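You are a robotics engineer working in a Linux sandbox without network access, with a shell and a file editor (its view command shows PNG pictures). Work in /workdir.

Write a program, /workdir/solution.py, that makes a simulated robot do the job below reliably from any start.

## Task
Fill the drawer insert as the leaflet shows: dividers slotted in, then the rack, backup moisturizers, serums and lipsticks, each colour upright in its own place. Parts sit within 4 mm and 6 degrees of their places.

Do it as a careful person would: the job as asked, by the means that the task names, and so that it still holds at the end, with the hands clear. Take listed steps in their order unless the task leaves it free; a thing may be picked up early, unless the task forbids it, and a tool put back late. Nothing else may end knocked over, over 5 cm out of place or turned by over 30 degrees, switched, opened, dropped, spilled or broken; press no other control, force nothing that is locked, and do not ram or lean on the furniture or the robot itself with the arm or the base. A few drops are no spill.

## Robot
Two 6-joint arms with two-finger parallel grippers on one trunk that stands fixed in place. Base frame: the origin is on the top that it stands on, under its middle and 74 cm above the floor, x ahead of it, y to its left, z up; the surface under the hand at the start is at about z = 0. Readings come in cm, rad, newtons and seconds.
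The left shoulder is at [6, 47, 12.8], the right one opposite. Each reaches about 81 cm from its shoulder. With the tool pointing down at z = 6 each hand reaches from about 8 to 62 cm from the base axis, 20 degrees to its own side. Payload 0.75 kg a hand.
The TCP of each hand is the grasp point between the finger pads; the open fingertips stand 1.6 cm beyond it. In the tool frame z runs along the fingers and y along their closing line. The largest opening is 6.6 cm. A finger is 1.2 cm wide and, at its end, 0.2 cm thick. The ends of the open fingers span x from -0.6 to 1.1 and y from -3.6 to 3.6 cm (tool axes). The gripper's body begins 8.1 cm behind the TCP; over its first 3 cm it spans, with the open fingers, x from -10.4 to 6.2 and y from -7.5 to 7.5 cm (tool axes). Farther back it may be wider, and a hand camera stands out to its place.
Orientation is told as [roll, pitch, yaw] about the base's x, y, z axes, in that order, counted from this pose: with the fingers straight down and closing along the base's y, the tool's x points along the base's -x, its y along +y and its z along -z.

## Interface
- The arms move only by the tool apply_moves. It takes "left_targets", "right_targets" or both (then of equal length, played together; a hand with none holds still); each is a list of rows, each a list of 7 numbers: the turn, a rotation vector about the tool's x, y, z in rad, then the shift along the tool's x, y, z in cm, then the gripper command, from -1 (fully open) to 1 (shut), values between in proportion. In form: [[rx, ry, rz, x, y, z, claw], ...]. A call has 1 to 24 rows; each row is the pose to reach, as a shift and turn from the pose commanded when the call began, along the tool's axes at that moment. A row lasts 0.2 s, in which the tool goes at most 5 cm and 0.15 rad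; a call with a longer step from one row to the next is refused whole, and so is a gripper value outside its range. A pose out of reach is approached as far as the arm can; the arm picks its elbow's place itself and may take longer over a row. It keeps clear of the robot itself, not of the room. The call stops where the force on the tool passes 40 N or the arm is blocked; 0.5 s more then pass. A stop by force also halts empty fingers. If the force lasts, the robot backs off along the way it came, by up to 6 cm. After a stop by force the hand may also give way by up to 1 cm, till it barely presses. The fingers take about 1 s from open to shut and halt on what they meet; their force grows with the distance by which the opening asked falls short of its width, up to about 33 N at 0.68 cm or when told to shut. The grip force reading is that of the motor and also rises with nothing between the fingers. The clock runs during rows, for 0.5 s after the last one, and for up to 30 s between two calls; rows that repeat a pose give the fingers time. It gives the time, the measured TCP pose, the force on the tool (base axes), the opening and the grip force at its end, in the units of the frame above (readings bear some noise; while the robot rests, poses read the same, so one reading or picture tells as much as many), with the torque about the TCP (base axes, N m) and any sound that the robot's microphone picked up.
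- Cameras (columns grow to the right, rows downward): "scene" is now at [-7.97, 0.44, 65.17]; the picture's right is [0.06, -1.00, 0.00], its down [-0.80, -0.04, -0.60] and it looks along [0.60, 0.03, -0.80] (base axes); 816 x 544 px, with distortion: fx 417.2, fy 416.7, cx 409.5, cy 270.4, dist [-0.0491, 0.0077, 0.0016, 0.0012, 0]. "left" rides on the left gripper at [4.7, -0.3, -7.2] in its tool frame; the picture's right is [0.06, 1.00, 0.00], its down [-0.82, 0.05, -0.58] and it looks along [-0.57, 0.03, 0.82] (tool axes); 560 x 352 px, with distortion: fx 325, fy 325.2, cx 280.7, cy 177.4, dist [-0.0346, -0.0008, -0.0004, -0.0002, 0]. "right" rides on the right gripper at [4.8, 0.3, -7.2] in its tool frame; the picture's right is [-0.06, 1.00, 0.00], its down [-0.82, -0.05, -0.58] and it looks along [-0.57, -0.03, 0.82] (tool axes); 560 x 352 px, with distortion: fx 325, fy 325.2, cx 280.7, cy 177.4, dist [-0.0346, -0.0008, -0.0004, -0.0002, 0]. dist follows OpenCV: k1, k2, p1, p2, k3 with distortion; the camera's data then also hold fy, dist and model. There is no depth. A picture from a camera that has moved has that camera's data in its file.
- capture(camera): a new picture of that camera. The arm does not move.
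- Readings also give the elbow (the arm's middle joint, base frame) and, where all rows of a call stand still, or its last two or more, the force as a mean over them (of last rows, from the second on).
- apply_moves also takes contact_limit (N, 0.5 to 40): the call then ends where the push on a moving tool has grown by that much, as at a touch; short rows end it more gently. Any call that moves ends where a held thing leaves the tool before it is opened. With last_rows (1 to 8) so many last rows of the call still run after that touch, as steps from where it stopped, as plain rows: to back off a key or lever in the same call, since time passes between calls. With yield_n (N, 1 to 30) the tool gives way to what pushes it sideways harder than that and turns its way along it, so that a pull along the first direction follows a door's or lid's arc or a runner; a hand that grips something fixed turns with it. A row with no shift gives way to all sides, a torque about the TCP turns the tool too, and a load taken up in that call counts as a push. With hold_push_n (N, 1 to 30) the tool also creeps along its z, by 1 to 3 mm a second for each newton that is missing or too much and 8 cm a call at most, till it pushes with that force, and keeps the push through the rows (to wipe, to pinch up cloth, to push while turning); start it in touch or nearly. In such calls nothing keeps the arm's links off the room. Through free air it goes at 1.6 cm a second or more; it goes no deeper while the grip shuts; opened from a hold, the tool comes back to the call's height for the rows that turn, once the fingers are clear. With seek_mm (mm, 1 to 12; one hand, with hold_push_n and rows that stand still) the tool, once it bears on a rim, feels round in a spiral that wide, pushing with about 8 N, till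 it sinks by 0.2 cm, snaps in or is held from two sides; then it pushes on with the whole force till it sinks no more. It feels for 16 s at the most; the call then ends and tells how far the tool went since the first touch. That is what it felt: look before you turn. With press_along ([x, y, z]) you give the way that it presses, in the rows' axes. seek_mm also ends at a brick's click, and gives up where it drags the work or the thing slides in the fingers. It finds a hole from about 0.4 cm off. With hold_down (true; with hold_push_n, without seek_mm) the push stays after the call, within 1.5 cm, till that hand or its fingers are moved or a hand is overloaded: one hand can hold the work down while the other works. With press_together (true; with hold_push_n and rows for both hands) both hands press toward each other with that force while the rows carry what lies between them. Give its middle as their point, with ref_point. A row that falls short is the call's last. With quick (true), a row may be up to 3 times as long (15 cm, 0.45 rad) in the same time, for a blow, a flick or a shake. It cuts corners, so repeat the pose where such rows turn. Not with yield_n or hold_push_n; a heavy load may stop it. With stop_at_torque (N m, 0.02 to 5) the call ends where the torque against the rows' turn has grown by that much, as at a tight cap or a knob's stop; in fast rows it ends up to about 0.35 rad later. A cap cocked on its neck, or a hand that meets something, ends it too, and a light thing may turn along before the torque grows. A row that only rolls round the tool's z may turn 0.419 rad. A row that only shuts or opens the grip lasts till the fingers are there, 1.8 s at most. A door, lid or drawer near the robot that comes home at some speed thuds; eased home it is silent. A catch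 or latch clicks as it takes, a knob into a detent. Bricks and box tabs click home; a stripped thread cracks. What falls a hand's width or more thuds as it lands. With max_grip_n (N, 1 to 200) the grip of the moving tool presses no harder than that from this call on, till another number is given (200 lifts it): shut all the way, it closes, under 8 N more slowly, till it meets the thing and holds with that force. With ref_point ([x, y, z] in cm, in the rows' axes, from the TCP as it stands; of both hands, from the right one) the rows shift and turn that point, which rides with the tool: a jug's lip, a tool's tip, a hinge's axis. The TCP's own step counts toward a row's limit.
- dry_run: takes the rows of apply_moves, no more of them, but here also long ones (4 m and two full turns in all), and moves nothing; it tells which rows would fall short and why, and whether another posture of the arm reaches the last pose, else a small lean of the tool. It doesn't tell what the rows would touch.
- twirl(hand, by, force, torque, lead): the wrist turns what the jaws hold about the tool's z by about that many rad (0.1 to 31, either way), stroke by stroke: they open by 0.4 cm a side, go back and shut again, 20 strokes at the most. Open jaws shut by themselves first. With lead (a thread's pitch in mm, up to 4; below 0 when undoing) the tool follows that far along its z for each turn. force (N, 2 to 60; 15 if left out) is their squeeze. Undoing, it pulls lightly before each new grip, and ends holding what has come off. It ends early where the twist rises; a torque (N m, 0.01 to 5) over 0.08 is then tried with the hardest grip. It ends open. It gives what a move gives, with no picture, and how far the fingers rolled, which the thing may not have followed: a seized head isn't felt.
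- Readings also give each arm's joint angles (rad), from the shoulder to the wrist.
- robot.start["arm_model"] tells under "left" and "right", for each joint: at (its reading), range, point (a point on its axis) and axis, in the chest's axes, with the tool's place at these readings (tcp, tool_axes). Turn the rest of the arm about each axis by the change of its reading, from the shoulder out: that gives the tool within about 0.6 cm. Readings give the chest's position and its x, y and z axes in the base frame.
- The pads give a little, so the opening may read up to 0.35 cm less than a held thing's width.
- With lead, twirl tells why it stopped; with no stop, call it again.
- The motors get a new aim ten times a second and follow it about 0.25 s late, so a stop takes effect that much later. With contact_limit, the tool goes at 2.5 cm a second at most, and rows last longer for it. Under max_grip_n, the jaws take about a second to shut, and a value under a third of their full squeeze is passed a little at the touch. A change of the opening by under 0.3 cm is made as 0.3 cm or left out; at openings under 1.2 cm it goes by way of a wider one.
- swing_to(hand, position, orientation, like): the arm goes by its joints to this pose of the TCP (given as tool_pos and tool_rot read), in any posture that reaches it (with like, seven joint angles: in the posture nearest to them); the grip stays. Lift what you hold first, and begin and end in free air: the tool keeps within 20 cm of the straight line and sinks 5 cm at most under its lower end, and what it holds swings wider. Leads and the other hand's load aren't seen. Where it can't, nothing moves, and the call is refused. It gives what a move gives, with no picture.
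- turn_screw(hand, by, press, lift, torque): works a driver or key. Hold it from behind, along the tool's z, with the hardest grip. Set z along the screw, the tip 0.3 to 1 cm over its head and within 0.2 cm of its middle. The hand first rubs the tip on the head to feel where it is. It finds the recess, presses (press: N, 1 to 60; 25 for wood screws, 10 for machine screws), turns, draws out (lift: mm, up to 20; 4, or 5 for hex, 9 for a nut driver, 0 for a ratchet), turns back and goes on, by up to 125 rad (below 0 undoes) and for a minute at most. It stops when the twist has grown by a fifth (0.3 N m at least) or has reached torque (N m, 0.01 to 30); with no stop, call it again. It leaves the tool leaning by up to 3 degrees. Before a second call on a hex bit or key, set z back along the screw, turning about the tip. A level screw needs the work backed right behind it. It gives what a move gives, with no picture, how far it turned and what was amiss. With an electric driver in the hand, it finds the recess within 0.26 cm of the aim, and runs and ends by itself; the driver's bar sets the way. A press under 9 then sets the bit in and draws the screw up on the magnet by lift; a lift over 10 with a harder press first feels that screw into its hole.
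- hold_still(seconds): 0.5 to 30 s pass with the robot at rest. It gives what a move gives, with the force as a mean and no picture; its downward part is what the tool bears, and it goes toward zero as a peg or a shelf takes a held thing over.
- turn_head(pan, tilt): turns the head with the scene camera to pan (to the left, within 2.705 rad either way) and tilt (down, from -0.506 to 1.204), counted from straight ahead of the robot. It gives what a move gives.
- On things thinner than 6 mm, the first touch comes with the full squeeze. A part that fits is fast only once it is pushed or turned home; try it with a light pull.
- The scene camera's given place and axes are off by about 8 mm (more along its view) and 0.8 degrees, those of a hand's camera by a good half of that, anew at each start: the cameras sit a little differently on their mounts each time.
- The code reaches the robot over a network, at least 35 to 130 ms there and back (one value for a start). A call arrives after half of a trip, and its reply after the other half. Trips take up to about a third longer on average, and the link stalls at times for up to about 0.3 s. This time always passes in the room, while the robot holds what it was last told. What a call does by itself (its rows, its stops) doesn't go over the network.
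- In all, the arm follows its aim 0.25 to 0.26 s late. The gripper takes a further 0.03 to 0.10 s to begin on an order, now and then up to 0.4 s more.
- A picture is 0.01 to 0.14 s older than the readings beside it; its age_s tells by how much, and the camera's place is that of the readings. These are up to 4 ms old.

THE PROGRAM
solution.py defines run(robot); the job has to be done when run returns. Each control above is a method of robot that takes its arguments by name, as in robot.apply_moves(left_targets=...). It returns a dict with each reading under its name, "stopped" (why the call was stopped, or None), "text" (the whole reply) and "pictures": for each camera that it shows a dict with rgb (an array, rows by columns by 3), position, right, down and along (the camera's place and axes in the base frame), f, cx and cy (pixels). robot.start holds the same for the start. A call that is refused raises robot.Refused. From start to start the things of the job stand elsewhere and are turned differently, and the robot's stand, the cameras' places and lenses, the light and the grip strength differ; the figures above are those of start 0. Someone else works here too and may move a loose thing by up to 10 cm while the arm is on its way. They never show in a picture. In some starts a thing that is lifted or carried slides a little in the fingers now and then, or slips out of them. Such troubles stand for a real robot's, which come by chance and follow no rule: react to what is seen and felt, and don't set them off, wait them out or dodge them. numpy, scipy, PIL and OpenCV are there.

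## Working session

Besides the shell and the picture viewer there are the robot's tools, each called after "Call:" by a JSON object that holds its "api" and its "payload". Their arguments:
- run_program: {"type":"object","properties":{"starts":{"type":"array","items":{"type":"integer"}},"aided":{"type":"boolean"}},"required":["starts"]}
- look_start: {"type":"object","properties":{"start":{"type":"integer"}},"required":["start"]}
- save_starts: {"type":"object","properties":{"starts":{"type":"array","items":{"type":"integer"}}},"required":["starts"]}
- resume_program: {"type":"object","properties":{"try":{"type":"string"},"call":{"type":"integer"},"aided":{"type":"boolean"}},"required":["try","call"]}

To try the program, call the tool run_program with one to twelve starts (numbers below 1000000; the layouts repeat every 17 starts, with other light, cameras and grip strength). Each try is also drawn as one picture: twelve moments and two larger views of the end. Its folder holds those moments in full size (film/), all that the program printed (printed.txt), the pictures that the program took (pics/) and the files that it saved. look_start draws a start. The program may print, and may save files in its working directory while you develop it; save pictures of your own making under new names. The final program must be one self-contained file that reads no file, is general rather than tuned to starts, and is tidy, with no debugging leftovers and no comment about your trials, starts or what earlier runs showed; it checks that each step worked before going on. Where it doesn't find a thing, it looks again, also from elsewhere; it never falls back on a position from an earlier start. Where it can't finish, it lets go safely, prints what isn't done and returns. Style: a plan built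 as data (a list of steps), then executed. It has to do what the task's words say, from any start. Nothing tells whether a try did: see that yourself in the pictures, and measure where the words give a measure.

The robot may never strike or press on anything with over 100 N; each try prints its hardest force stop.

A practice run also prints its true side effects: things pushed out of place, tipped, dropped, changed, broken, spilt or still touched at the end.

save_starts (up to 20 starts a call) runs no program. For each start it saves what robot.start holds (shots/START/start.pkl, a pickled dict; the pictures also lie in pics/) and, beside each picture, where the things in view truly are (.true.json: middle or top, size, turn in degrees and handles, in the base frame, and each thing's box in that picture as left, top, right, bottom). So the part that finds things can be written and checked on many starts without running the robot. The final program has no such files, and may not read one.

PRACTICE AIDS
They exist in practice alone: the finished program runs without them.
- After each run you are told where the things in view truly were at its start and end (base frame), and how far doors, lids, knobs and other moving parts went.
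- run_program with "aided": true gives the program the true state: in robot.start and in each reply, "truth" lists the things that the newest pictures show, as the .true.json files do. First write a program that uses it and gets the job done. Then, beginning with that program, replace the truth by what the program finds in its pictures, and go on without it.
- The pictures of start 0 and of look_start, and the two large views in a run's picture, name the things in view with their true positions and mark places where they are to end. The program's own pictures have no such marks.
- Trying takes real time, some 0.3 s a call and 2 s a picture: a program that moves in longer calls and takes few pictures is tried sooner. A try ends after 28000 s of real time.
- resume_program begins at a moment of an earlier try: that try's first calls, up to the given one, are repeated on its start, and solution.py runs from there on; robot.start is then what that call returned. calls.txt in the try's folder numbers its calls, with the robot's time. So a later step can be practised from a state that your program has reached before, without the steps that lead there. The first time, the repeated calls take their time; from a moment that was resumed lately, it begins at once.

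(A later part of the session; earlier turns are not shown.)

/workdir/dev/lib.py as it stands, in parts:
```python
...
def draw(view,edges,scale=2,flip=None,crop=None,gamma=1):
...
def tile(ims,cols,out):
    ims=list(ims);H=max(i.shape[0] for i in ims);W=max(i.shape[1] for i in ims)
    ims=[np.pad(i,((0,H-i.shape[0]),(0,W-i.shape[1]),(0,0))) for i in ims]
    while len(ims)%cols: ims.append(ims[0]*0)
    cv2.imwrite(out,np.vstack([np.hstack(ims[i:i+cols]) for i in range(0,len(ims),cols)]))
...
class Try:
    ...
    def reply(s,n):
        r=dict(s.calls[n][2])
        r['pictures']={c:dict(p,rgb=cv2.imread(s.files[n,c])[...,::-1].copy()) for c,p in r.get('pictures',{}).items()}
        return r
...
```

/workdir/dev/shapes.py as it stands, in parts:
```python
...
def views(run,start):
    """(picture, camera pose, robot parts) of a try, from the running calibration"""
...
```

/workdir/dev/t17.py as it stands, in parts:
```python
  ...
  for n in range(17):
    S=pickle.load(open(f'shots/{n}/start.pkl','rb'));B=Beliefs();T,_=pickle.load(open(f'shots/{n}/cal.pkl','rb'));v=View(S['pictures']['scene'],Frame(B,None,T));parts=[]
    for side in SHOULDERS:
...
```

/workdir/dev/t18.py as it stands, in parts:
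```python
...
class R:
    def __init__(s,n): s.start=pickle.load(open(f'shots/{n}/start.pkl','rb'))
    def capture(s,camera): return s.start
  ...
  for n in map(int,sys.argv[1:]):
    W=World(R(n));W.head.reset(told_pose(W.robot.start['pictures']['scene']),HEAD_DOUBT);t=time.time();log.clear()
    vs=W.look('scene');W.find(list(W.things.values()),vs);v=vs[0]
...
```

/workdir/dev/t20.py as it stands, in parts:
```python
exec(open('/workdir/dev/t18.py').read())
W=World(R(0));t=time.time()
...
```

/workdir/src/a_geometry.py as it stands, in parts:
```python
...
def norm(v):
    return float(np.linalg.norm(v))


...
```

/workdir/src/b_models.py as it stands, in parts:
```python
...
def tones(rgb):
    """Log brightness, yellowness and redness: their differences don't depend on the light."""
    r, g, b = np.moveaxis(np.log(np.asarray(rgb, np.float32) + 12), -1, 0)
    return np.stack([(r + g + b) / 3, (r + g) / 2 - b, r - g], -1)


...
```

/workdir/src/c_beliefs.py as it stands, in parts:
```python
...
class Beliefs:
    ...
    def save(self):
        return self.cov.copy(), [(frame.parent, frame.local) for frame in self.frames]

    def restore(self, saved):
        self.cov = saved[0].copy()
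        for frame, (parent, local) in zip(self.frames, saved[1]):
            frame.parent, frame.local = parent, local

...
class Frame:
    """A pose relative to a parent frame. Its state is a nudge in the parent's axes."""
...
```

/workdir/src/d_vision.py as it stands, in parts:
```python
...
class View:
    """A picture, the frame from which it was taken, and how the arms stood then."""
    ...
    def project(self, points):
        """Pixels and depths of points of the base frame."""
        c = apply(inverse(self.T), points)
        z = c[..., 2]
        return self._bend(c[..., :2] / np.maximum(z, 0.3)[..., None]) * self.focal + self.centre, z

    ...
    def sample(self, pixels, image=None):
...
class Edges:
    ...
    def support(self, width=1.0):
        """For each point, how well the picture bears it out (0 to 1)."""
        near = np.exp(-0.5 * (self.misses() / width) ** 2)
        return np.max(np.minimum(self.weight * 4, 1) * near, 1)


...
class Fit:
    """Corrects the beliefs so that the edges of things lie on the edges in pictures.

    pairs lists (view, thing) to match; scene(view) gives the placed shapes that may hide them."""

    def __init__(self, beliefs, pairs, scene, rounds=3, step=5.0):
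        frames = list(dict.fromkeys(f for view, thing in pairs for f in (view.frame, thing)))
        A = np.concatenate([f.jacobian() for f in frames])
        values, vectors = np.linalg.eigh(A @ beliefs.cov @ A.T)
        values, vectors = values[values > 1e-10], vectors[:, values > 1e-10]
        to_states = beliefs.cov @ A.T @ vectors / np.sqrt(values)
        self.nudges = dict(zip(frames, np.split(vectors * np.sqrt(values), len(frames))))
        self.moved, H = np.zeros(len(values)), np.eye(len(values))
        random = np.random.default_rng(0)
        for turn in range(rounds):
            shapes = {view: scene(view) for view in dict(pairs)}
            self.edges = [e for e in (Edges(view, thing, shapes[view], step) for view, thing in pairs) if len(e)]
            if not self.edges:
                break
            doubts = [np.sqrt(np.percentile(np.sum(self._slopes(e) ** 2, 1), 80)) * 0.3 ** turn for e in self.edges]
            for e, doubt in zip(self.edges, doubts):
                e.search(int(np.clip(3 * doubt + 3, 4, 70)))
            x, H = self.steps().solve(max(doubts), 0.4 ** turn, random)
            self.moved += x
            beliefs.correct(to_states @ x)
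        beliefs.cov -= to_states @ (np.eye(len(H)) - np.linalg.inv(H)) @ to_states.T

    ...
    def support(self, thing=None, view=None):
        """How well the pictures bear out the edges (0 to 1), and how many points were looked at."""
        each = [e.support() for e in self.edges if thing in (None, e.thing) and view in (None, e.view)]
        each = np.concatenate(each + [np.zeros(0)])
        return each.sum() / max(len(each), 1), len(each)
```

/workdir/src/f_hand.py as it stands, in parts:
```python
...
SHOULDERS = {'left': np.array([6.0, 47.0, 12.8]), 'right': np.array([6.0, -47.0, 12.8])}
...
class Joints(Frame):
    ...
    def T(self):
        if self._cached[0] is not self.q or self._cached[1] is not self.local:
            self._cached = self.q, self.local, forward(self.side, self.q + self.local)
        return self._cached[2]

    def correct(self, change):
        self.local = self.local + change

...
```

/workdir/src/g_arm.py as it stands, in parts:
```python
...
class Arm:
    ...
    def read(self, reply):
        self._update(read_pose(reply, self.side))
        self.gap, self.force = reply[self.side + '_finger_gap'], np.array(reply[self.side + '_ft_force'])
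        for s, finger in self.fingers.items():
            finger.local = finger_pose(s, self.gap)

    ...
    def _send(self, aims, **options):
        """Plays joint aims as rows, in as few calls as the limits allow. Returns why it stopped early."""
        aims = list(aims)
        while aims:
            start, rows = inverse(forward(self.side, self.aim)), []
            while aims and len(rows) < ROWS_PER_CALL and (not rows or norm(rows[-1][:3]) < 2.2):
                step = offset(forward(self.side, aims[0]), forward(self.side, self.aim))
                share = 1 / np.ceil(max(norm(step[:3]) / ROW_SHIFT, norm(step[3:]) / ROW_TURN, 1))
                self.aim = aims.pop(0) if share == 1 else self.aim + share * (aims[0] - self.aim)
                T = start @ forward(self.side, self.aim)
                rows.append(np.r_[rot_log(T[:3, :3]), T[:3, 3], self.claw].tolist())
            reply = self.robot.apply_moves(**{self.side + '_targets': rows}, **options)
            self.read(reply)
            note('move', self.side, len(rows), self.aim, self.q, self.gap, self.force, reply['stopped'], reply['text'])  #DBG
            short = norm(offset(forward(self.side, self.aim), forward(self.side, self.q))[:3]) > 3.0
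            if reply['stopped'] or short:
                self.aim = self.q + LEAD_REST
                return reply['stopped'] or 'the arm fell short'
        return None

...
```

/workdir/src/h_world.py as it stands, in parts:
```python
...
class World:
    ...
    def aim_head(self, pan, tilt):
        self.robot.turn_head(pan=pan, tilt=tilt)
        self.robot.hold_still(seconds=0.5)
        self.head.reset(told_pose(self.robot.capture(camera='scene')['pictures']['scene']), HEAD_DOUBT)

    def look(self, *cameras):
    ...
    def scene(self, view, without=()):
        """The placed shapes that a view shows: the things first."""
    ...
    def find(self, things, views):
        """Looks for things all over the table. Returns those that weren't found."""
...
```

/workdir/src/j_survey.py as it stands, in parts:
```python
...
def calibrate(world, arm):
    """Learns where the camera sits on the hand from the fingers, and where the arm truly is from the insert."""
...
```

Call:
{"api": "run_program", "payload": {"starts": [0,4,8,10,11,14,15,16]}}

```text
start 0: the program ran to its end; ended at 65 s after 45 calls; force stops 0; side effects: none; picture: runs/008_start0/film.png
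truly, at the start (base frame, cm): drawer insert middle [39.7, 5.4, 2.8], turned -90.0 degrees; long divider middle [25.2, 5.4, 2.3], turned -90.0 degrees; long divider middle [21.8, 5.4, 2.3], turned -90.0 degrees; short divider middle [43.6, -14.1, 2.3], turned 0.0 degrees; short divider middle [43.6, -17.6, 2.3], turned 0.0 degrees; short divider middle [43.6, -21.1, 2.3], turned 0.0 degrees; backup moisturizer middle [35.3, 29.7, 3.3], turned -59.0 degrees; backup moisturizer middle [35.9, 39.2, 3.3], turned -147.0 degrees; backup moisturizer middle [42.0, 47.9, 3.3], turned -84.0 degrees; backup moisturizer middle [24.0, 45.5, 3.3], turned 75.0 degrees; face serum middle [11.9, 31.0, 1.8], turned 88.0 degrees; face serum middle [29.5, 25.4, 5.4], turned -83.0 degrees; face serum middle [34.6, 48.8, 5.4], turned -82.0 degrees; face serum middle [21.3, 38.8, 5.4], turned -89.0 degrees; lipstick rack middle [34.4, -38.0, 3.0], turned 30.0 degrees; lipstick middle [12.9, -0.7, 3.7], turned 45.0 degrees
truly, at the end (base frame, cm): drawer insert middle [39.7, 5.4, 2.8], turned -90.0 degrees; long divider middle [25.2, 5.4, 2.3], turned -90.0 degrees; long divider middle [21.8, 5.4, 2.3], turned -90.0 degrees; short divider middle [43.6, -14.1, 2.3], turned 0.0 degrees; short divider middle [43.6, -17.6, 2.3], turned 0.0 degrees; short divider middle [43.6, -21.1, 2.3], turned 0.0 degrees; backup moisturizer middle [35.3, 29.7, 3.3], turned -59.0 degrees; backup moisturizer middle [35.9, 39.2, 3.3], turned -147.0 degrees; backup moisturizer middle [42.0, 47.9, 3.3], turned -84.0 degrees; backup moisturizer middle [24.0, 45.5, 3.3], turned 75.0 degrees; face serum middle [11.9, 31.0, 1.8], turned 88.0 degrees; face serum middle [29.5, 25.4, 5.4], turned -83.0 degrees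; face serum middle [34.6, 48.8, 5.4], turned -82.0 degrees; face serum middle [21.3, 38.8, 5.4], turned -89.0 degrees; lipstick rack middle [34.4, -38.0, 3.0], turned 30.0 degrees; lipstick middle [12.9, -0.7, 3.7], turned 45.0 degrees
missing ['short divider 1', 'short divider 2', 'short divider 3', 'brown serum', 'black serum', 'yellow serum', 'teal serum', 'long holder', 'short holder'] 27

start 4: the program crashed; ended at 34 s after 25 calls; force stops 0; side effects: none; picture: runs/008_start4/film.png
truly, at the start (base frame, cm): drawer insert middle [39.7, 0.4, 2.8], turned -90.0 degrees; long divider middle [25.2, 0.4, 2.3], turned -90.0 degrees; long divider middle [21.8, 0.4, 2.3], turned -90.0 degrees; short divider middle [43.6, -19.1, 2.3], turned 0.0 degrees; short divider middle [43.6, -22.6, 2.3], turned 0.0 degrees; short divider middle [43.6, -26.1, 2.3], turned 0.0 degrees; backup moisturizer middle [37.9, 22.6, 3.3], turned -117.0 degrees; backup moisturizer middle [28.6, 43.3, 3.3], turned -29.0 degrees; backup moisturizer middle [42.2, 43.6, 3.3], turned -145.0 degrees; backup moisturizer middle [47.1, 22.4, 3.3], turned -63.0 degrees; face serum middle [24.2, 36.2, 5.4], turned -77.0 degrees; face serum middle [29.3, 20.3, 5.4], turned 96.0 degrees; face serum middle [36.4, 31.9, 5.4], turned -48.0 degrees; face serum middle [23.2, 22.2, 5.4], turned 101.0 degrees; lipstick rack middle [36.9, -39.4, 3.0], turned 0.0 degrees; lipstick middle [16.8, -14.5, 3.7], turned -81.0 degrees
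truly, at the end (base frame, cm): drawer insert middle [39.7, 0.4, 2.8], turned -90.0 degrees; long divider middle [25.2, 0.4, 2.3], turned -90.0 degrees; long divider middle [21.8, 0.4, 2.3], turned -90.0 degrees; short divider middle [43.6, -19.1, 2.3], turned 0.0 degrees; short divider middle [43.6, -22.6, 2.3], turned 0.0 degrees; short divider middle [43.6, -26.1, 2.3], turned 0.0 degrees; backup moisturizer middle [37.9, 22.6, 3.3], turned -117.0 degrees; backup moisturizer middle [28.6, 43.3, 3.3], turned -29.0 degrees; backup moisturizer middle [42.2, 43.6, 3.3], turned -145.0 degrees; backup moisturizer middle [47.1, 22.4, 3.3], turned -63.0 degrees; face serum middle [24.2, 36.2, 5.4], turned -77.0 degrees; face serum middle [29.3, 20.3, 5.4], turned 96.0 degrees; face serum middle [36.4, 31.9, 5.4], turned -48.0 degrees; face serum middle [23.2, 22.2, 5.4], turned 101.0 degrees; lipstick rack middle [36.9, -39.4, 3.0], turned 0.0 degrees; lipstick middle [16.8, -14.5, 3.7], turned -81.0 degrees
Traceback (most recent call last):
  File "solution.py", line 1539, in run
    _run(_REC[0])
    ~~~~^^^^^^^^^
  File "solution.py", line 1514, in run
    print('missing',[t.name for t in survey(world)],round(_time.process_time()-t))
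                                     ~~~~~~^^^^^^^
  File "solution.py", line 1508, in survey
    views += look_around(world, arm, TABLE_VIEWS)
             ~~~~~~~~~~~^^^^^^^^^^^^^^^^^^^^^^^^^
  File "solution.py", line 1481, in look_around
    rest(world, arm)
    ~~~~^^^^^^^^^^^^
  File "solution.py", line 1436, in rest
    arm.follow(route(world, arm, rest_joints(arm)), learn=0.7)
    ~~~~~~~~~~^^^^^^^^^^^^^^^^^^^^^^^^^^^^^^^^^^^^^^^^^^^^^^^^
  File "solution.py", line 1155, in follow
    raise Trouble(f'the {self.side} arm was stopped: {stopped}')
<run_path>.Trouble: the left arm was stopped: stopped in row 2 (left hand): the arm was blocked (upper arm on something outside); the commanded pose is now the measured one

start 8: the program ran to its end; ended at 66 s after 45 calls; force stops 0; side effects: none; picture: runs/008_start8/film.png
truly, at the start (base frame, cm): drawer insert middle [39.7, 5.4, 2.8], turned -90.0 degrees; long divider middle [25.2, 5.4, 2.3], turned -90.0 degrees; long divider middle [21.8, 5.4, 2.3], turned -90.0 degrees; short divider middle [43.6, -14.1, 2.3], turned 0.0 degrees; short divider middle [43.6, -17.6, 2.3], turned 0.0 degrees; short divider middle [43.6, -21.1, 2.3], turned 0.0 degrees; backup moisturizer middle [44.3, 29.8, 3.3], turned -60.0 degrees; backup moisturizer middle [46.9, 36.6, 3.3], turned -99.0 degrees; backup moisturizer middle [37.7, 36.8, 3.3], turned -81.0 degrees; backup moisturizer middle [41.2, 47.1, 3.3], turned -36.0 degrees; face serum middle [27.9, 37.3, 5.4], turned 77.0 degrees; face serum middle [35.1, 26.3, 5.4], turned 85.0 degrees; face serum middle [25.1, 48.4, 5.4], turned -1.0 degrees; face serum middle [12.6, 16.4, 4.5], turned -87.0 degrees; lipstick rack middle [31.4, -40.6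, 2.8], turned -163.0 degrees; lipstick middle [14.8, 5.7, 1.0], turned 92.0 degrees
truly, at the end (base frame, cm): drawer insert middle [39.7, 5.4, 2.8], turned -90.0 degrees; long divider middle [25.2, 5.4, 2.3], turned -90.0 degrees; long divider middle [21.8, 5.4, 2.3], turned -90.0 degrees; short divider middle [43.6, -14.1, 2.3], turned 0.0 degrees; short divider middle [43.6, -17.6, 2.3], turned 0.0 degrees; short divider middle [43.6, -21.1, 2.3], turned 0.0 degrees; backup moisturizer middle [44.3, 29.8, 3.3], turned -60.0 degrees; backup moisturizer middle [46.9, 36.6, 3.3], turned -99.0 degrees; backup moisturizer middle [37.7, 36.8, 3.3], turned -81.0 degrees; backup moisturizer middle [41.2, 47.1, 3.3], turned -36.0 degrees; face serum middle [27.9, 37.3, 5.4], turned 77.0 degrees; face serum middle [35.1, 26.3, 5.4], turned 85.0 degrees; face serum middle [25.1, 48.4, 5.4], turned -1.0 degrees; face serum middle [12.6, 16.4, 4.5], turned -87.0 degrees; lipstick rack middle [31.4, -40.6, 2.8], turned -163.0 degrees; lipstick middle [14.8, 5.7, 1.0], turned 92.0 degrees
missing ['mat', 'rack', 'white jar', 'pink jar', 'long divider 1', 'long divider 2', 'short divider 3', 'black serum', 'black lipstick'] 30

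start 10: the program ran to its end; ended at 65 s after 45 calls; force stops 0; side effects: none; picture: runs/008_start10/film.png
truly, at the start (base frame, cm): drawer insert middle [39.7, 5.4, 2.8], turned -90.0 degrees; long divider middle [25.2, 5.4, 2.3], turned -90.0 degrees; long divider middle [21.8, 5.4, 2.3], turned -90.0 degrees; short divider middle [43.6, -14.1, 2.3], turned 0.0 degrees; short divider middle [43.6, -17.6, 2.3], turned 0.0 degrees; short divider middle [43.6, -21.1, 2.3], turned 0.0 degrees; backup moisturizer middle [37.9, 27.6, 3.3], turned -117.0 degrees; backup moisturizer middle [31.8, 50.3, 3.1], turned -116.0 degrees; backup moisturizer middle [37.7, 36.8, 3.3], turned -81.0 degrees; backup moisturizer middle [47.1, 27.4, 3.3], turned -63.0 degrees; face serum middle [12.9, 28.7, 1.8], turned -92.0 degrees; face serum middle [29.5, 25.4, 5.4], turned -83.0 degrees; face serum middle [22.6, 48.8, 5.4], turned -140.0 degrees; face serum middle [8.2, 12.3, 4.5], turned 164.0 degrees; lipstick rack middle [36.9, -34.4, 3.0], turned 0.0 degrees; lipstick middle [15.8, 1.4, 3.7], turned -25.0 degrees
truly, at the end (base frame, cm): drawer insert middle [39.7, 5.4, 2.8], turned -90.0 degrees; long divider middle [25.2, 5.4, 2.3], turned -90.0 degrees; long divider middle [21.8, 5.4, 2.3], turned -90.0 degrees; short divider middle [43.6, -14.1, 2.3], turned 0.0 degrees; short divider middle [43.6, -17.6, 2.3], turned 0.0 degrees; short divider middle [43.6, -21.1, 2.3], turned 0.0 degrees; backup moisturizer middle [37.9, 27.6, 3.3], turned -117.0 degrees; backup moisturizer middle [31.8, 50.3, 3.1], turned -116.0 degrees; backup moisturizer middle [37.7, 36.8, 3.3], turned -81.0 degrees; backup moisturizer middle [47.1, 27.4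, 3.3], turned -63.0 degrees; face serum middle [12.9, 28.7, 1.8], turned -92.0 degrees; face serum middle [29.5, 25.4, 5.4], turned -83.0 degrees; face serum middle [22.6, 48.8, 5.4], turned -140.0 degrees; face serum middle [8.2, 12.3, 4.5], turned 164.0 degrees; lipstick rack middle [36.9, -34.4, 3.0], turned 0.0 degrees; lipstick middle [15.8, 1.4, 3.7], turned -25.0 degrees
missing ['mat', 'rack', 'white jar', 'pink jar', 'green jar', 'long divider 1', 'long divider 2', 'short divider 1', 'short divider 2', 'short divider 3', 'black serum', 'long holder'] 30

start 11: the program ran to its end; ended at 62 s after 45 calls; force stops 0; side effects: none; picture: runs/008_start11/film.png
truly, at the start (base frame, cm): drawer insert middle [36.3, 4.6, 3.2], turned -89.0 degrees; long divider middle [25.2, 5.4, 2.3], turned -90.0 degrees; long divider middle [21.8, 5.4, 2.3], turned -90.0 degrees; short divider middle [43.6, -14.1, 2.3], turned 0.0 degrees; short divider middle [43.6, -17.6, 2.3], turned 0.0 degrees; short divider middle [43.6, -21.1, 2.3], turned 0.0 degrees; backup moisturizer middle [37.9, 27.6, 3.3], turned -117.0 degrees; backup moisturizer middle [46.7, 48.3, 3.3], turned 32.0 degrees; backup moisturizer middle [37.7, 36.8, 3.3], turned -81.0 degrees; backup moisturizer middle [26.0, 48.4, 3.3], turned -117.0 degrees; face serum middle [21.5, 28.1, 5.4], turned 6.0 degrees; face serum middle [29.5, 25.4, 5.4], turned -83.0 degrees; face serum middle [35.1, 47.4, 5.4], turned 122.0 degrees; face serum middle [20.8, 40.8, 5.4], turned -128.0 degrees; lipstick rack middle [36.9, -34.4, 3.0], turned 0.0 degrees; lipstick middle [15.0, -7.6, 0.9], turned -88.0 degrees
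truly, at the end (base frame, cm): drawer insert middle [36.3, 4.6, 3.2], turned -89.0 degrees; long divider middle [25.2, 5.4, 2.3], turned -90.0 degrees; long divider middle [21.8, 5.4, 2.3], turned -90.0 degrees; short divider middle [43.6, -14.1, 2.3], turned 0.0 degrees; short divider middle [43.6, -17.6, 2.3], turned 0.0 degrees; short divider middle [43.6, -21.1, 2.3], turned 0.0 degrees; backup moisturizer middle [37.9, 27.6, 3.3], turned -117.0 degrees; backup moisturizer middle [46.7, 48.3, 3.3], turned 32.0 degrees; backup moisturizer middle [37.7, 36.8, 3.3], turned -81.0 degrees; backup moisturizer middle [26.0, 48.4, 3.3], turned -117.0 degrees; face serum middle [21.5, 28.1, 5.4], turned 6.0 degrees; face serum middle [29.5, 25.4, 5.4], turned -83.0 degrees; face serum middle [35.1, 47.4, 5.4], turned 122.0 degrees; face serum middle [20.8, 40.8, 5.4], turned -128.0 degrees; lipstick rack middle [36.9, -34.4, 3.0], turned 0.0 degrees; lipstick middle [15.0, -7.6, 0.9], turned -88.0 degrees
missing ['long divider 2', 'short divider 2', 'short divider 3', 'brown serum', 'black serum', 'black lipstick', 'long holder', 'short holder'] 29

start 14: the program ran to its end; ended at 62 s after 45 calls; force stops 0; side effects: none; picture: runs/008_start14/film.png
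truly, at the start (base frame, cm): drawer insert middle [39.7, 5.4, 2.8], turned -90.0 degrees; long divider middle [25.2, 5.4, 2.3], turned -90.0 degrees; long divider middle [21.8, 5.4, 2.3], turned -90.0 degrees; short divider middle [43.6, -14.1, 2.3], turned 0.0 degrees; short divider middle [43.6, -17.6, 2.3], turned 0.0 degrees; short divider middle [43.6, -21.1, 2.3], turned 0.0 degrees; backup moisturizer middle [37.9, 27.6, 3.3], turned -117.0 degrees; backup moisturizer middle [44.8, 45.5, 3.3], turned -39.0 degrees; backup moisturizer middle [23.7, 49.3, 3.3], turned 76.0 degrees; backup moisturizer middle [47.1, 27.4, 3.3], turned -63.0 degrees; face serum middle [20.0, 36.7, 5.4], turned -132.0 degrees; face serum middle [29.5, 25.4, 5.4], turned -83.0 degrees; face serum middle [32.5, 38.7, 5.4], turned 153.0 degrees; face serum middle [12.2, 23.2, 1.8], turned 93.0 degrees; lipstick rack middle [39.2, -41.4, 2.9], turned 92.0 degrees; lipstick middle [9.6, 8.5, 3.7], turned -51.0 degrees
truly, at the end (base frame, cm): drawer insert middle [39.7, 5.4, 2.8], turned -90.0 degrees; long divider middle [25.2, 5.4, 2.3], turned -90.0 degrees; long divider middle [21.8, 5.4, 2.3], turned -90.0 degrees; short divider middle [43.6, -14.1, 2.3], turned 0.0 degrees; short divider middle [43.6, -17.6, 2.3], turned 0.0 degrees; short divider middle [43.6, -21.1, 2.3], turned 0.0 degrees; backup moisturizer middle [37.9, 27.6, 3.3], turned -117.0 degrees; backup moisturizer middle [44.8, 45.5, 3.3], turned -39.0 degrees; backup moisturizer middle [23.7, 49.3, 3.3], turned 76.0 degrees; backup moisturizer middle [47.1, 27.4, 3.3], turned -63.0 degrees; face serum middle [20.0, 36.7, 5.4], turned -132.0 degrees; face serum middle [29.5, 25.4, 5.4], turned -83.0 degrees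; face serum middle [32.5, 38.7, 5.4], turned 153.0 degrees; face serum middle [12.2, 23.2, 1.8], turned 93.0 degrees; lipstick rack middle [39.2, -41.4, 2.9], turned 92.0 degrees; lipstick middle [9.6, 8.5, 3.7], turned -51.0 degrees
missing ['short divider 1', 'short divider 2', 'short divider 3', 'black lipstick', 'long holder', 'short holder'] 28

start 15: the program crashed; ended at 35 s after 25 calls; force stops 0; side effects: none; picture: runs/008_start15/film.png
truly, at the start (base frame, cm): drawer insert middle [38.0, 3.1, 2.8], turned -91.0 degrees; long divider middle [25.2, 0.4, 2.3], turned -90.0 degrees; long divider middle [21.8, 0.4, 2.3], turned -90.0 degrees; short divider middle [43.6, -19.1, 2.3], turned 0.0 degrees; short divider middle [43.6, -22.6, 2.3], turned 0.0 degrees; short divider middle [43.6, -26.1, 2.3], turned 0.0 degrees; backup moisturizer middle [37.9, 22.6, 3.3], turned -117.0 degrees; backup moisturizer middle [45.8, 28.2, 3.3], turned 130.0 degrees; backup moisturizer middle [37.7, 31.8, 3.3], turned -81.0 degrees; backup moisturizer middle [29.3, 43.2, 3.3], turned -119.0 degrees; face serum middle [10.8, 14.1, 4.5], turned -72.0 degrees; face serum middle [29.5, 20.4, 5.4], turned -83.0 degrees; face serum middle [44.0, 39.9, 5.4], turned -27.0 degrees; face serum middle [12.4, 33.9, 1.8], turned 84.0 degrees; lipstick rack middle [21.4, -33.0, 3.0], turned -176.0 degrees; lipstick middle [14.8, -11.4, 0.9], turned 99.0 degrees
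truly, at the end (base frame, cm): drawer insert middle [38.0, 3.1, 2.8], turned -91.0 degrees; long divider middle [25.2, 0.4, 2.3], turned -90.0 degrees; long divider middle [21.8, 0.4, 2.3], turned -90.0 degrees; short divider middle [43.6, -19.1, 2.3], turned 0.0 degrees; short divider middle [43.6, -22.6, 2.3], turned 0.0 degrees; short divider middle [43.6, -26.1, 2.3], turned 0.0 degrees; backup moisturizer middle [37.9, 22.6, 3.3], turned -117.0 degrees; backup moisturizer middle [45.8, 28.2, 3.3], turned 130.0 degrees; backup moisturizer middle [37.7, 31.8, 3.3], turned -81.0 degrees; backup moisturizer middle [29.3, 43.2, 3.3], turned -119.0 degrees; face serum middle [10.8, 14.1, 4.5], turned -72.0 degrees; face serum middle [29.5, 20.4, 5.4], turned -83.0 degrees; face serum middle [44.0, 39.9, 5.4], turned -27.0 degrees; face serum middle [12.4, 33.9, 1.8], turned 84.0 degrees; lipstick rack middle [21.4, -33.0, 3.0], turned -176.0 degrees; lipstick middle [14.8, -11.4, 0.9], turned 99.0 degrees
Traceback (most recent call last):
  File "solution.py", line 1539, in run
    _run(_REC[0])
    ~~~~^^^^^^^^^
  File "solution.py", line 1514, in run
    print('missing',[t.name for t in survey(world)],round(_time.process_time()-t))
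                                     ~~~~~~^^^^^^^
  File "solution.py", line 1508, in survey
    views += look_around(world, arm, TABLE_VIEWS)
             ~~~~~~~~~~~^^^^^^^^^^^^^^^^^^^^^^^^^
  File "solution.py", line 1481, in look_around
    rest(world, arm)
    ~~~~^^^^^^^^^^^^
  File "solution.py", line 1436, in rest
    arm.follow(route(world, arm, rest_joints(arm)), learn=0.7)
    ~~~~~~~~~~^^^^^^^^^^^^^^^^^^^^^^^^^^^^^^^^^^^^^^^^^^^^^^^^
  File "solution.py", line 1155, in follow
    raise Trouble(f'the {self.side} arm was stopped: {stopped}')
<run_path>.Trouble: the left arm was stopped: stopped in row 7 (left hand): the arm was blocked; the commanded pose is now the measured one

start 16: the program ran to its end; ended at 65 s after 45 calls; force stops 0; side effects: none; picture: runs/008_start16/film.png
truly, at the start (base frame, cm): drawer insert middle [39.7, 5.4, 2.8], turned -90.0 degrees; long divider middle [25.2, 5.4, 2.3], turned -90.0 degrees; long divider middle [21.8, 5.4, 2.3], turned -90.0 degrees; short divider middle [43.6, -14.1, 2.3], turned 0.0 degrees; short divider middle [43.6, -17.6, 2.3], turned 0.0 degrees; short divider middle [43.6, -21.1, 2.3], turned 0.0 degrees; backup moisturizer middle [36.0, 34.1, 3.3], turned 73.0 degrees; backup moisturizer middle [40.4, 46.5, 3.3], turned -173.0 degrees; backup moisturizer middle [46.5, 30.0, 3.3], turned 87.0 degrees; backup moisturizer middle [45.4, 37.1, 3.3], turned 83.0 degrees; face serum middle [19.9, 42.4, 5.4], turned 103.0 degrees; face serum middle [25.9, 26.0, 5.4], turned 0.0 degrees; face serum middle [21.0, 55.3, 1.8], turned 180.0 degrees; face serum middle [13.4, 29.0, 1.8], turned -92.0 degrees; lipstick rack middle [32.5, -38.1, 3.0], turned 3.0 degrees;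 lipstick middle [13.5, 0.2, 3.7], turned 119.0 degrees
truly, at the end (base frame, cm): drawer insert middle [39.7, 5.4, 2.8], turned -90.0 degrees; long divider middle [25.2, 5.4, 2.3], turned -90.0 degrees; long divider middle [21.8, 5.4, 2.3], turned -90.0 degrees; short divider middle [43.6, -14.1, 2.3], turned 0.0 degrees; short divider middle [43.6, -17.6, 2.3], turned 0.0 degrees; short divider middle [43.6, -21.1, 2.3], turned 0.0 degrees; backup moisturizer middle [36.0, 34.1, 3.3], turned 73.0 degrees; backup moisturizer middle [40.4, 46.5, 3.3], turned -173.0 degrees; backup moisturizer middle [46.5, 30.0, 3.3], turned 87.0 degrees; backup moisturizer middle [45.4, 37.1, 3.3], turned 83.0 degrees; face serum middle [19.9, 42.4, 5.4], turned 103.0 degrees; face serum middle [25.9, 26.0, 5.4], turned 0.0 degrees; face serum middle [21.0, 55.3, 1.8], turned 180.0 degrees; face serum middle [13.4, 29.0, 1.8], turned -92.0 degrees; lipstick rack middle [32.5, -38.1, 3.0], turned 3.0 degrees; lipstick middle [13.5, 0.2, 3.7], turned 119.0 degrees
missing ['long divider 2', 'short divider 1', 'short divider 2', 'black serum', 'long holder', 'short holder'] 30
```

View /workdir/runs/008_start4/film.png

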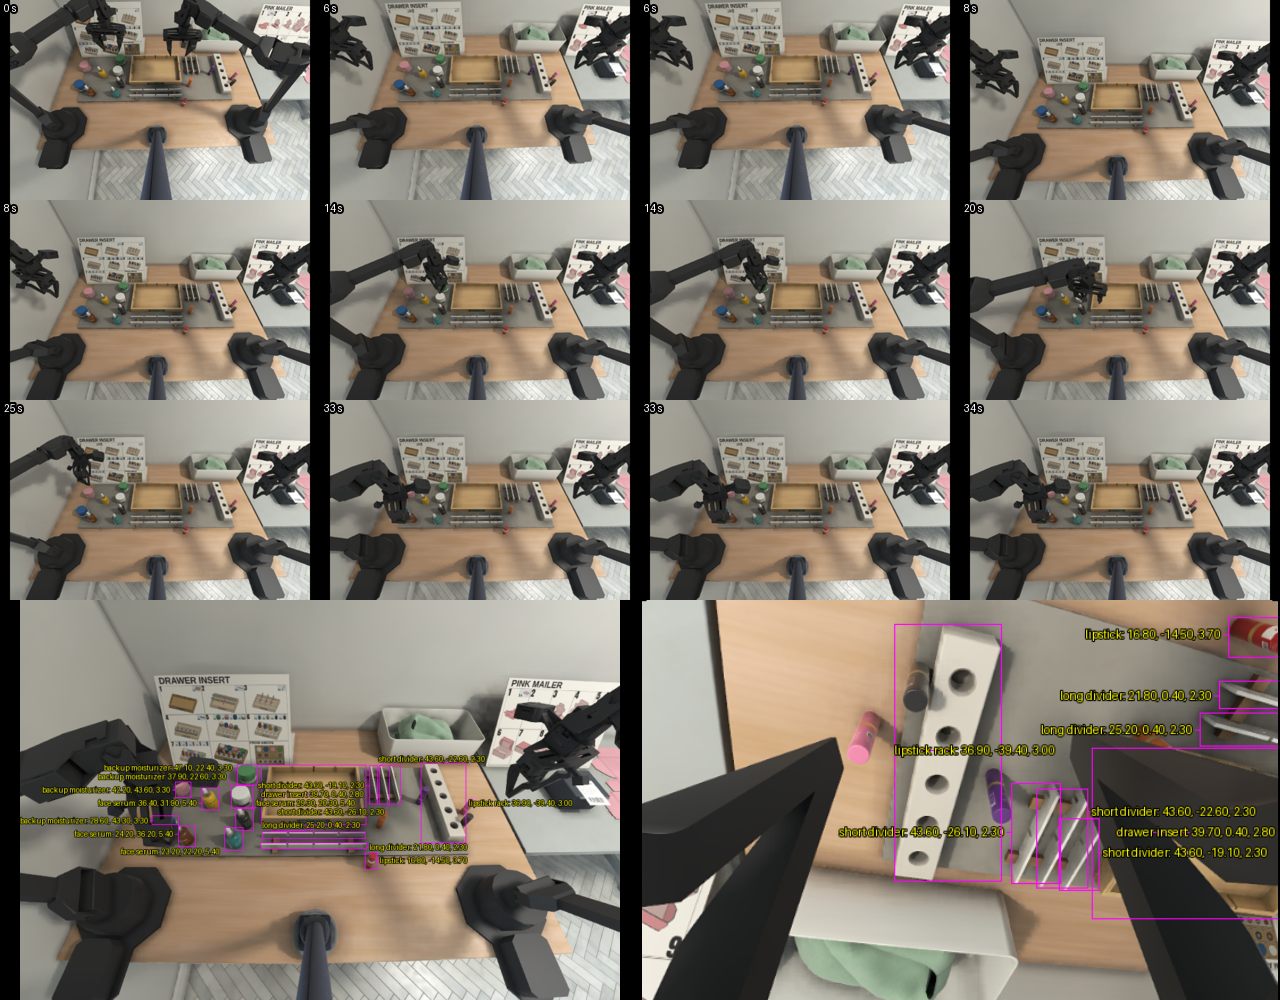

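```bash
cd /workdir; tail -4 runs/008_start4/notes.txt | cut -c1-260; tail -3 runs/008_start15/notes.txt | cut -c1-260;  grep -h -E "FINGERS|CALIB" runs/008_start{0,8}/notes.txt | sed 's/np.float64//g' | cut -c1-150
```

```text
[22] VIEWPOINT left [20. 14.  2.] (36.0, 0.5, 0.0) [-1.227 -0.403  1.899 -0.008  1.693 -0.095]
[23] move left 14 [-1.231 -0.42   1.906 -0.005  1.689 -0.092] [-1.189 -0.396  1.903 -0.001  1.694 -0.096] 6.59 [ 13.3 -12.9   6.2] None
[24] PIC left -
[25] move left 10 [-0.266 -0.601  1.931  0.001  1.806  0.003] [-1.183 -0.396  1.905 -0.002  1.694 -0.087] 6.59 [ 0.2  4.6 -2.7] stopped in row 2 (left hand): the arm was blocked (upper arm on something outside); the commanded pose is now the measured one
[23] move left 14 [-1.177 -0.356  1.836  0.01   1.762  0.048] [-1.179 -0.34   1.828  0.013  1.766  0.04 ] 6.59 [ 3.7 -7.5  4.2] None
[24] PIC left -
[25] move left 11 [-0.266 -0.601  1.931 -0.003  1.806 -0.003] [-0.822 -0.41   1.874  0.011  1.779  0.014] 6.59 [ 4.9  3.5 -2.7] stopped in row 7 (left hand): the arm was blocked; the commanded pose is now the measured one
[10] FINGERS left ((0.5687584369232902), 233)
[12] FINGERS left ((0.6025377000703536), 234)
[14] FINGERS left ((0.6233030920170833), 214)
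[14] CALIBRATE left ((0.4807835209499101), 484) 5.917 [-0.069 -0.029  0.005  0.046 -0.004 -0.044]
[16] CALIBRATE left ((0.376297668542816), 615) 5.636 [-0.053 -0.041  0.031  0.034 -0.03  -0.022]
[18] CALIBRATE left ((0.5905448451274592), 438) 5.193 [-0.043 -0.029  0.027  0.029 -0.048 -0.01 ]
[29] FINGERS right ((0.7659301183877826), 235)
[31] FINGERS right ((0.6269161282628893), 233)
[33] FINGERS right ((0.680315271382023), 220)
[33] CALIBRATE right ((0.7350386154945705), 454) 2.023 [-0.007  0.011 -0.011 -0.023 -0.003 -0.038]
[35] CALIBRATE right ((0.8226308428798813), 556) 1.672 [-0.009  0.007 -0.006 -0.017 -0.003 -0.036]
[37] CALIBRATE right ((0.6633177378250751), 408) 1.957 [-0.011  0.005  0.001 -0.016 -0.012 -0.038]
[10] FINGERS left ((0.6648878878778459), 237)
[12] FINGERS left ((0.6104947761321777), 235)
[14] FINGERS left ((0.7255084149809492), 220)
[14] CALIBRATE left ((0.6925083282242124), 515) 4.45 [ 0.016  0.024 -0.024 -0.008  0.022  0.008]
[16] CALIBRATE left ((0.8448282868050536), 637) 2.975 [ 0.023  0.012 -0.01  -0.013  0.024  0.016]
[18] CALIBRATE left ((0.7936872618175167), 470) 2.271 [ 0.021  0.003 -0.    -0.015  0.025  0.012]
[29] FINGERS right ((0.6783798009277068), 233)
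[31] FINGERS right ((0.5518132143251454), 234)
[33] FINGERS right ((0.7294803877493026), 227)
[33] CALIBRATE right ((0.7642315928738179), 482) 3.278 [-0.008  0.01  -0.012  0.008  0.028 -0.084]
[35] CALIBRATE right ((0.8244022288432562), 600) 1.997 [-0.012  0.008 -0.009  0.013  0.03  -0.087]
[37] CALIBRATE right ((0.7616484830651237), 475) 1.702 [-0.013  0.007 -0.009  0.016  0.03  -0.086]
```

```bash
cd /workdir; export OMP_NUM_THREADS=1
cat > dev/replay.py <<'EOF'
exec(open('/workdir/dev/t18.py').read())
class Replay:
    """feeds the pictures of a try, in order, to a world that doesn't move"""
    def __init__(s,run):
        s.t=Try(run);s.n=0;s.start=s.t.reply(0);s.world=None
    def capture(s,camera):
        while True:
            s.n+=1;name,kw,r=s.t.calls[s.n]
            if name=='apply_moves' and 'refused' not in r:
                for side in SHOULDERS:
                    if side+'_targets' in kw: s.world.arms[side].read(r)
            if name=='capture' and kw['camera']==camera: return s.t.reply(s.n)
    def __getattr__(s,name): return lambda **kw:None
def offline(run):
    global travel,rest
    travel=lambda *a,**k:None;rest=lambda *a,**k:None;Arm._send=lambda *a,**k:None
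    r=Replay(run);W=World(r);r.world=W;return W
EOF
cat > dev/t21.py <<'EOF'
exec(open('/workdir/dev/replay.py').read())
ims=[];F0=World.fit
def fit(s,views,things,rounds=3):
    F=F0(s,views,things,rounds)
    if len(views)==1 and views[0].camera=='left' and len(ims)<6: ims.append(draw(views[0],F.edges,1,gamma=.7))
    return F
World.fit=fit
W=offline(sys.argv[1]);W.aim_head(0,0);v=W.look('scene');W.find([W.mat,W.insert],v);print(W.mat.T[:3,3],W.insert.T[:3,3],log)
calibrate(W,W.arms['left']);tile(ims,3,'v/a.png')
for n in(0,4,15,16):
    S=pickle.load(open(f'shots/{n}/start.pkl','rb'));B=Beliefs();T,_=pickle.load(open(f'shots/{n}/cal.pkl','rb'));v=View(S['pictures']['scene'],Frame(B,None,T))
    for x in(30,45):
        ys=np.arange(50,70,.25);t=tones(v.sample(v.project(np.c_[x+0*ys,ys,0*ys])[0]))[:,2];print(n,x,ys[np.argmin(t[4:]-t[:-4])+2],end=' | ')
        ys=np.arange(-45,-68,-.25);t=tones(v.sample(v.project(np.c_[x+0*ys,ys,0*ys])[0]))[:,2];print(ys[np.argmin(t[4:]-t[:-4])+2],end=' | ')
    print()
EOF
rm v/a.png; python3 dev/t21.py 008_start0
```

```text
[34.882  5.734  0.   ] [39.985  4.936  0.83 ] [('mat', array([34.882,  5.734]), np.float64(0.6260717269004571)), ('insert', np.True_, array([39.949,  4.963,  2.716]), 'tilt 1 sup 0.78 n 348 gain 1.75', array([1159., 1067., 1110., 1115., 1101.]))]
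0 30 63.75 | -56.0 | 0 45 63.75 | -60.25 | 
4 30 59.0 | -61.25 | 4 45 59.0 | -61.5 | 
15 30 59.0 | -53.5 | 15 45 58.75 | -52.25 | 
16 30 64.0 | -56.75 | 16 45 64.0 | -54.0 | 
```

View /workdir/v/a.png

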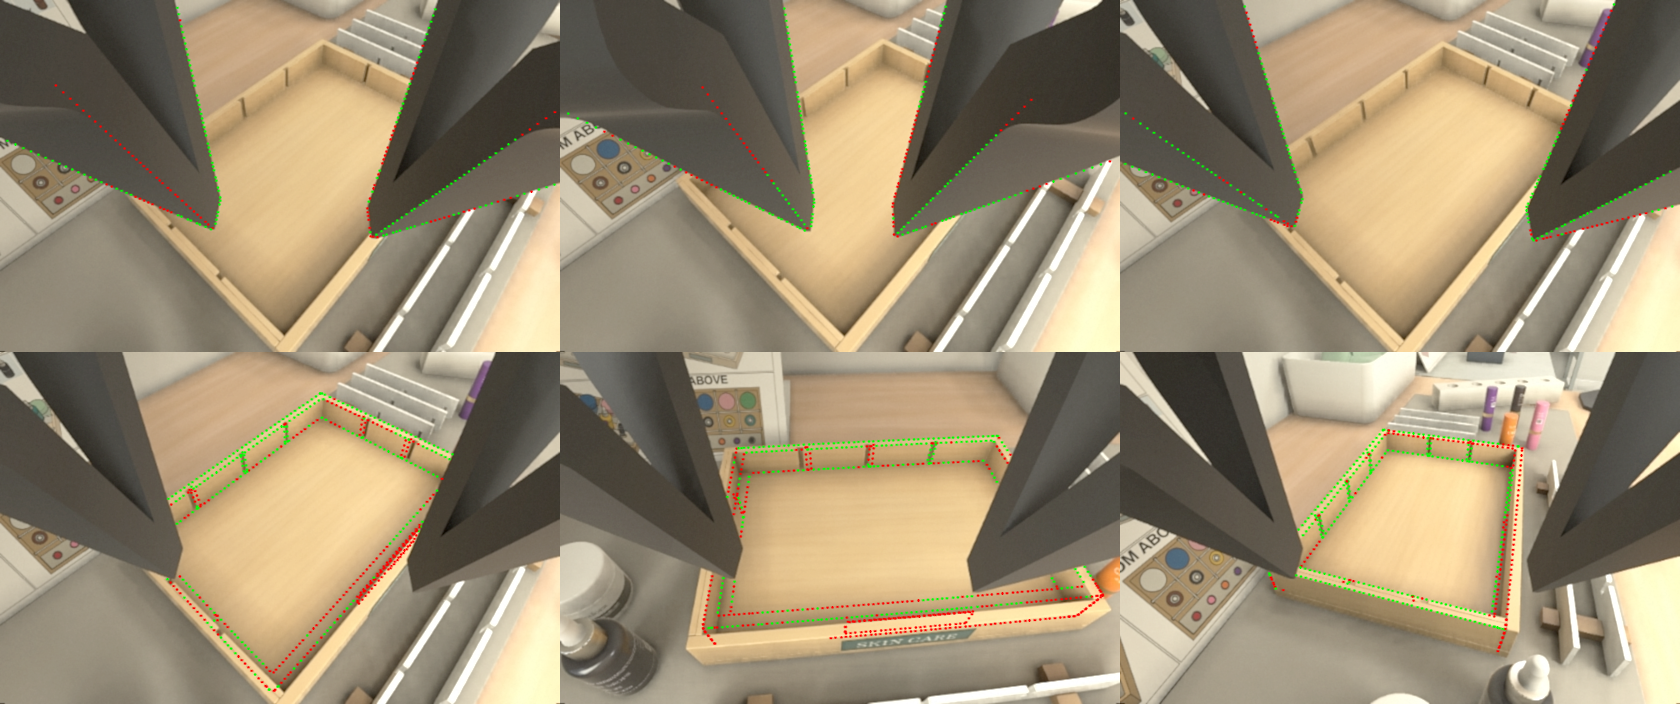

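```bash
cd /workdir; export OMP_NUM_THREADS=1
python3 - <<'EOF'
s=open('src/d_vision.py').read()
s=s.replace('''    pairs lists (view, thing) to match; scene(view) gives the placed shapes that may hide them."""

    def __init__(self, beliefs, pairs, scene, rounds=3, step=5.0):''','''    pairs lists (view, thing) to match; scene(view) gives the placed shapes that may hide them.
    With a seed, the fit begins at a pose drawn from the beliefs and not at the likeliest one."""

    def __init__(self, beliefs, pairs, scene, rounds=3, seed=0, step=5.0):''')
s=s.replace('''        self.moved, H = np.zeros(len(values)), np.eye(len(values))
        random = np.random.default_rng(0)
''','''        random = np.random.default_rng(seed)
        self.moved, H = random.normal(size=len(values)) * (seed > 0), np.eye(len(values))
        beliefs.correct(to_states @ self.moved)
''')
open('src/d_vision.py','w').write(s)
EOF
cat > dev/t21.py <<'EOF'
exec(open('/workdir/dev/replay.py').read())
F0=World.fit
def fit(s,views,things,rounds=3):
    if list(things)==[s.insert] and views[0].camera!='scene':
        before=s.beliefs.save();res=[];t=time.time()
        for seed in range(10):
            s.beliefs.restore(before);F=Fit(s.beliefs,[(views[0],s.insert)],s.scene,4,seed);a,n=F.support();res.append((a,norm(F.moved),F,s.beliefs.save()))
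        b=max(res,key=lambda r:r[0]);s.beliefs.restore(b[3]);print(' ',views[0].camera,' '.join(f'{r[0]:.2f}' for r in res),f'moved {b[1]:.1f}',s.arms[views[0].camera].joints.local,round(time.time()-t,1));return b[2]
    return F0(s,views,things,rounds)
World.fit=fit
for run in sys.argv[1:]:
    W=offline(run);W.aim_head(0,0);v=W.look('scene');W.find([W.mat,W.insert],v);print(run,W.mat.T[:3,3],W.insert.T[:3,3])
    for a in W.arms.values(): calibrate(W,a);[W.look(a.side) for _ in range(3)]
EOF
python3 dev/t21.py 008_start{0,10,11,14,16}
```

```text
008_start0 [34.882  5.734  0.   ] [39.985  4.936  0.83 ]
  left 0.48 0.48 0.34 0.65 0.51 0.65 0.51 0.30 0.51 0.66 moved 5.2 [-0.022 -0.001  0.004  0.014 -0.042  0.022] 2.7
  left 0.75 0.75 0.75 0.75 0.75 0.75 0.75 0.75 0.75 0.75 moved 2.0 [-0.011 -0.005  0.009  0.013 -0.044  0.038] 1.3
  left 0.66 0.66 0.66 0.66 0.66 0.66 0.66 0.66 0.66 0.65 moved 1.5 [-0.007 -0.01   0.015  0.013 -0.047  0.047] 1.0
  right 0.74 0.74 0.75 0.75 0.75 0.75 0.75 0.75 0.75 0.55 moved 1.9 [ 0.011  0.005 -0.006 -0.023 -0.021 -0.022] 2.5
  right 0.81 0.81 0.81 0.81 0.81 0.81 0.81 0.81 0.81 0.81 moved 1.6 [ 0.007  0.004 -0.006 -0.02  -0.017 -0.025] 1.3
  right 0.70 0.70 0.70 0.70 0.70 0.70 0.70 0.70 0.70 0.70 moved 2.1 [ 0.005 -0.001  0.005 -0.018 -0.024 -0.029] 1.0
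008_start10 [35.145  4.733  0.   ] [40.366  5.474  0.939]
  left 0.67 0.68 0.68 0.57 0.67 0.67 0.68 0.68 0.51 0.67 moved 1.8 [ 0.02   0.006 -0.005 -0.024 -0.003 -0.006] 2.8
  left 0.84 0.84 0.84 0.84 0.84 0.84 0.84 0.84 0.84 0.84 moved 2.6 [ 0.021 -0.003  0.006 -0.029 -0.001 -0.011] 1.2
  left 0.81 0.81 0.81 0.82 0.81 0.81 0.81 0.82 0.82 0.81 moved 1.9 [ 0.019 -0.006  0.006 -0.034  0.007 -0.015] 1.1
  right 0.71 0.71 0.72 0.72 0.72 0.71 0.72 0.72 0.72 0.71 moved 1.4 [ 0.009  0.007 -0.01  -0.001 -0.006  0.03 ] 3.0
  right 0.83 0.83 0.83 0.83 0.83 0.83 0.83 0.83 0.83 0.83 moved 1.6 [ 0.004  0.006 -0.009  0.003 -0.004  0.025] 1.2
  right 0.71 0.71 0.71 0.71 0.71 0.71 0.71 0.71 0.70 0.71 moved 1.8 [ 0.003  0.002 -0.001  0.006 -0.01   0.022] 1.0
008_start11 [33.741  4.009  0.   ] [35.624  4.784  0.903]
  left 0.56 0.57 0.57 0.56 0.56 0.57 0.57 0.57 0.57 0.57 moved 4.9 [-0.034 -0.011  0.036  0.039 -0.035 -0.028] 1.9
  left 0.62 0.63 0.63 0.63 0.63 0.63 0.63 0.62 0.63 0.62 moved 2.1 [-0.029 -0.011  0.038  0.036 -0.032 -0.024] 1.2
  left 0.73 0.73 0.73 0.73 0.73 0.73 0.73 0.73 0.73 0.73 moved 3.9 [-0.023 -0.009  0.03   0.028 -0.028 -0.011] 1.0
  right 0.68 0.68 0.68 0.44 0.68 0.68 0.68 0.68 0.68 0.68 moved 2.4 [ 0.02  -0.008  0.031  0.012 -0.038 -0.001] 2.7
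  right 0.57 0.57 0.57 0.58 0.58 0.57 0.57 0.57 0.58 0.57 moved 4.1 [ 0.025 -0.003  0.029  0.001 -0.035  0.003] 1.3
  right 0.80 0.80 0.59 0.80 0.80 0.80 0.80 0.80 0.80 0.43 moved 4.8 [ 0.016  0.001  0.017  0.013 -0.032 -0.013] 1.0
008_start14 [35.752  4.985  0.   ] [40.794  5.143  0.898]
  left 0.63 0.48 0.63 0.62 0.56 0.64 0.63 0.64 0.63 0.63 moved 7.3 [ 0.039  0.026 -0.034 -0.035  0.018 -0.048] 2.1
  left 0.81 0.81 0.81 0.81 0.81 0.81 0.81 0.81 0.81 0.81 moved 3.1 [ 0.032  0.014 -0.023 -0.039  0.021 -0.066] 1.3
  left 0.74 0.73 0.73 0.73 0.74 0.74 0.73 0.74 0.73 0.74 moved 3.0 [ 0.027  0.002 -0.008 -0.041  0.02  -0.076] 1.1
  right 0.77 0.77 0.47 0.77 0.77 0.47 0.47 0.48 0.77 0.77 moved 2.2 [-0.002  0.009 -0.008 -0.017  0.026 -0.055] 2.6
  right 0.79 0.79 0.78 0.79 0.79 0.79 0.79 0.79 0.79 0.79 moved 2.1 [-0.005  0.006 -0.006 -0.013  0.031 -0.056] 1.2
  right 0.69 0.69 0.69 0.69 0.69 0.69 0.69 0.69 0.69 0.69 moved 1.6 [-0.003  0.002 -0.001 -0.012  0.031 -0.052] 1.0
008_start16 [35.181  4.978  0.   ] [41.38   5.415  1.353]
  left 0.68 0.70 0.68 0.49 0.70 0.68 0.70 0.70 0.49 0.70 moved 3.8 [ 0.039  0.022 -0.027 -0.003  0.024 -0.031] 2.4
  left 0.80 0.80 0.80 0.80 0.80 0.80 0.80 0.80 0.80 0.80 moved 2.6 [ 0.038  0.011 -0.017 -0.006  0.028 -0.041] 1.2
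  left 0.78 0.77 0.77 0.78 0.78 0.78 0.78 0.78 0.56 0.78 moved 2.5 [ 0.032  0.009 -0.019 -0.008  0.04  -0.052] 1.0
  right 0.85 0.84 0.84 0.84 0.84 0.85 0.84 0.85 0.84 0.84 moved 3.0 [-0.001  0.01  -0.024  0.018 -0.02   0.053] 2.8
  right 0.79 0.79 0.79 0.79 0.79 0.79 0.79 0.79 0.79 0.79 moved 2.1 [-0.005  0.007 -0.019  0.024 -0.018  0.05 ] 1.3
  right 0.81 0.81 0.81 0.81 0.81 0.80 0.81 0.81 0.80 0.81 moved 1.7 [-0.007  0.007 -0.019  0.028 -0.019  0.05 ] 1.0
```

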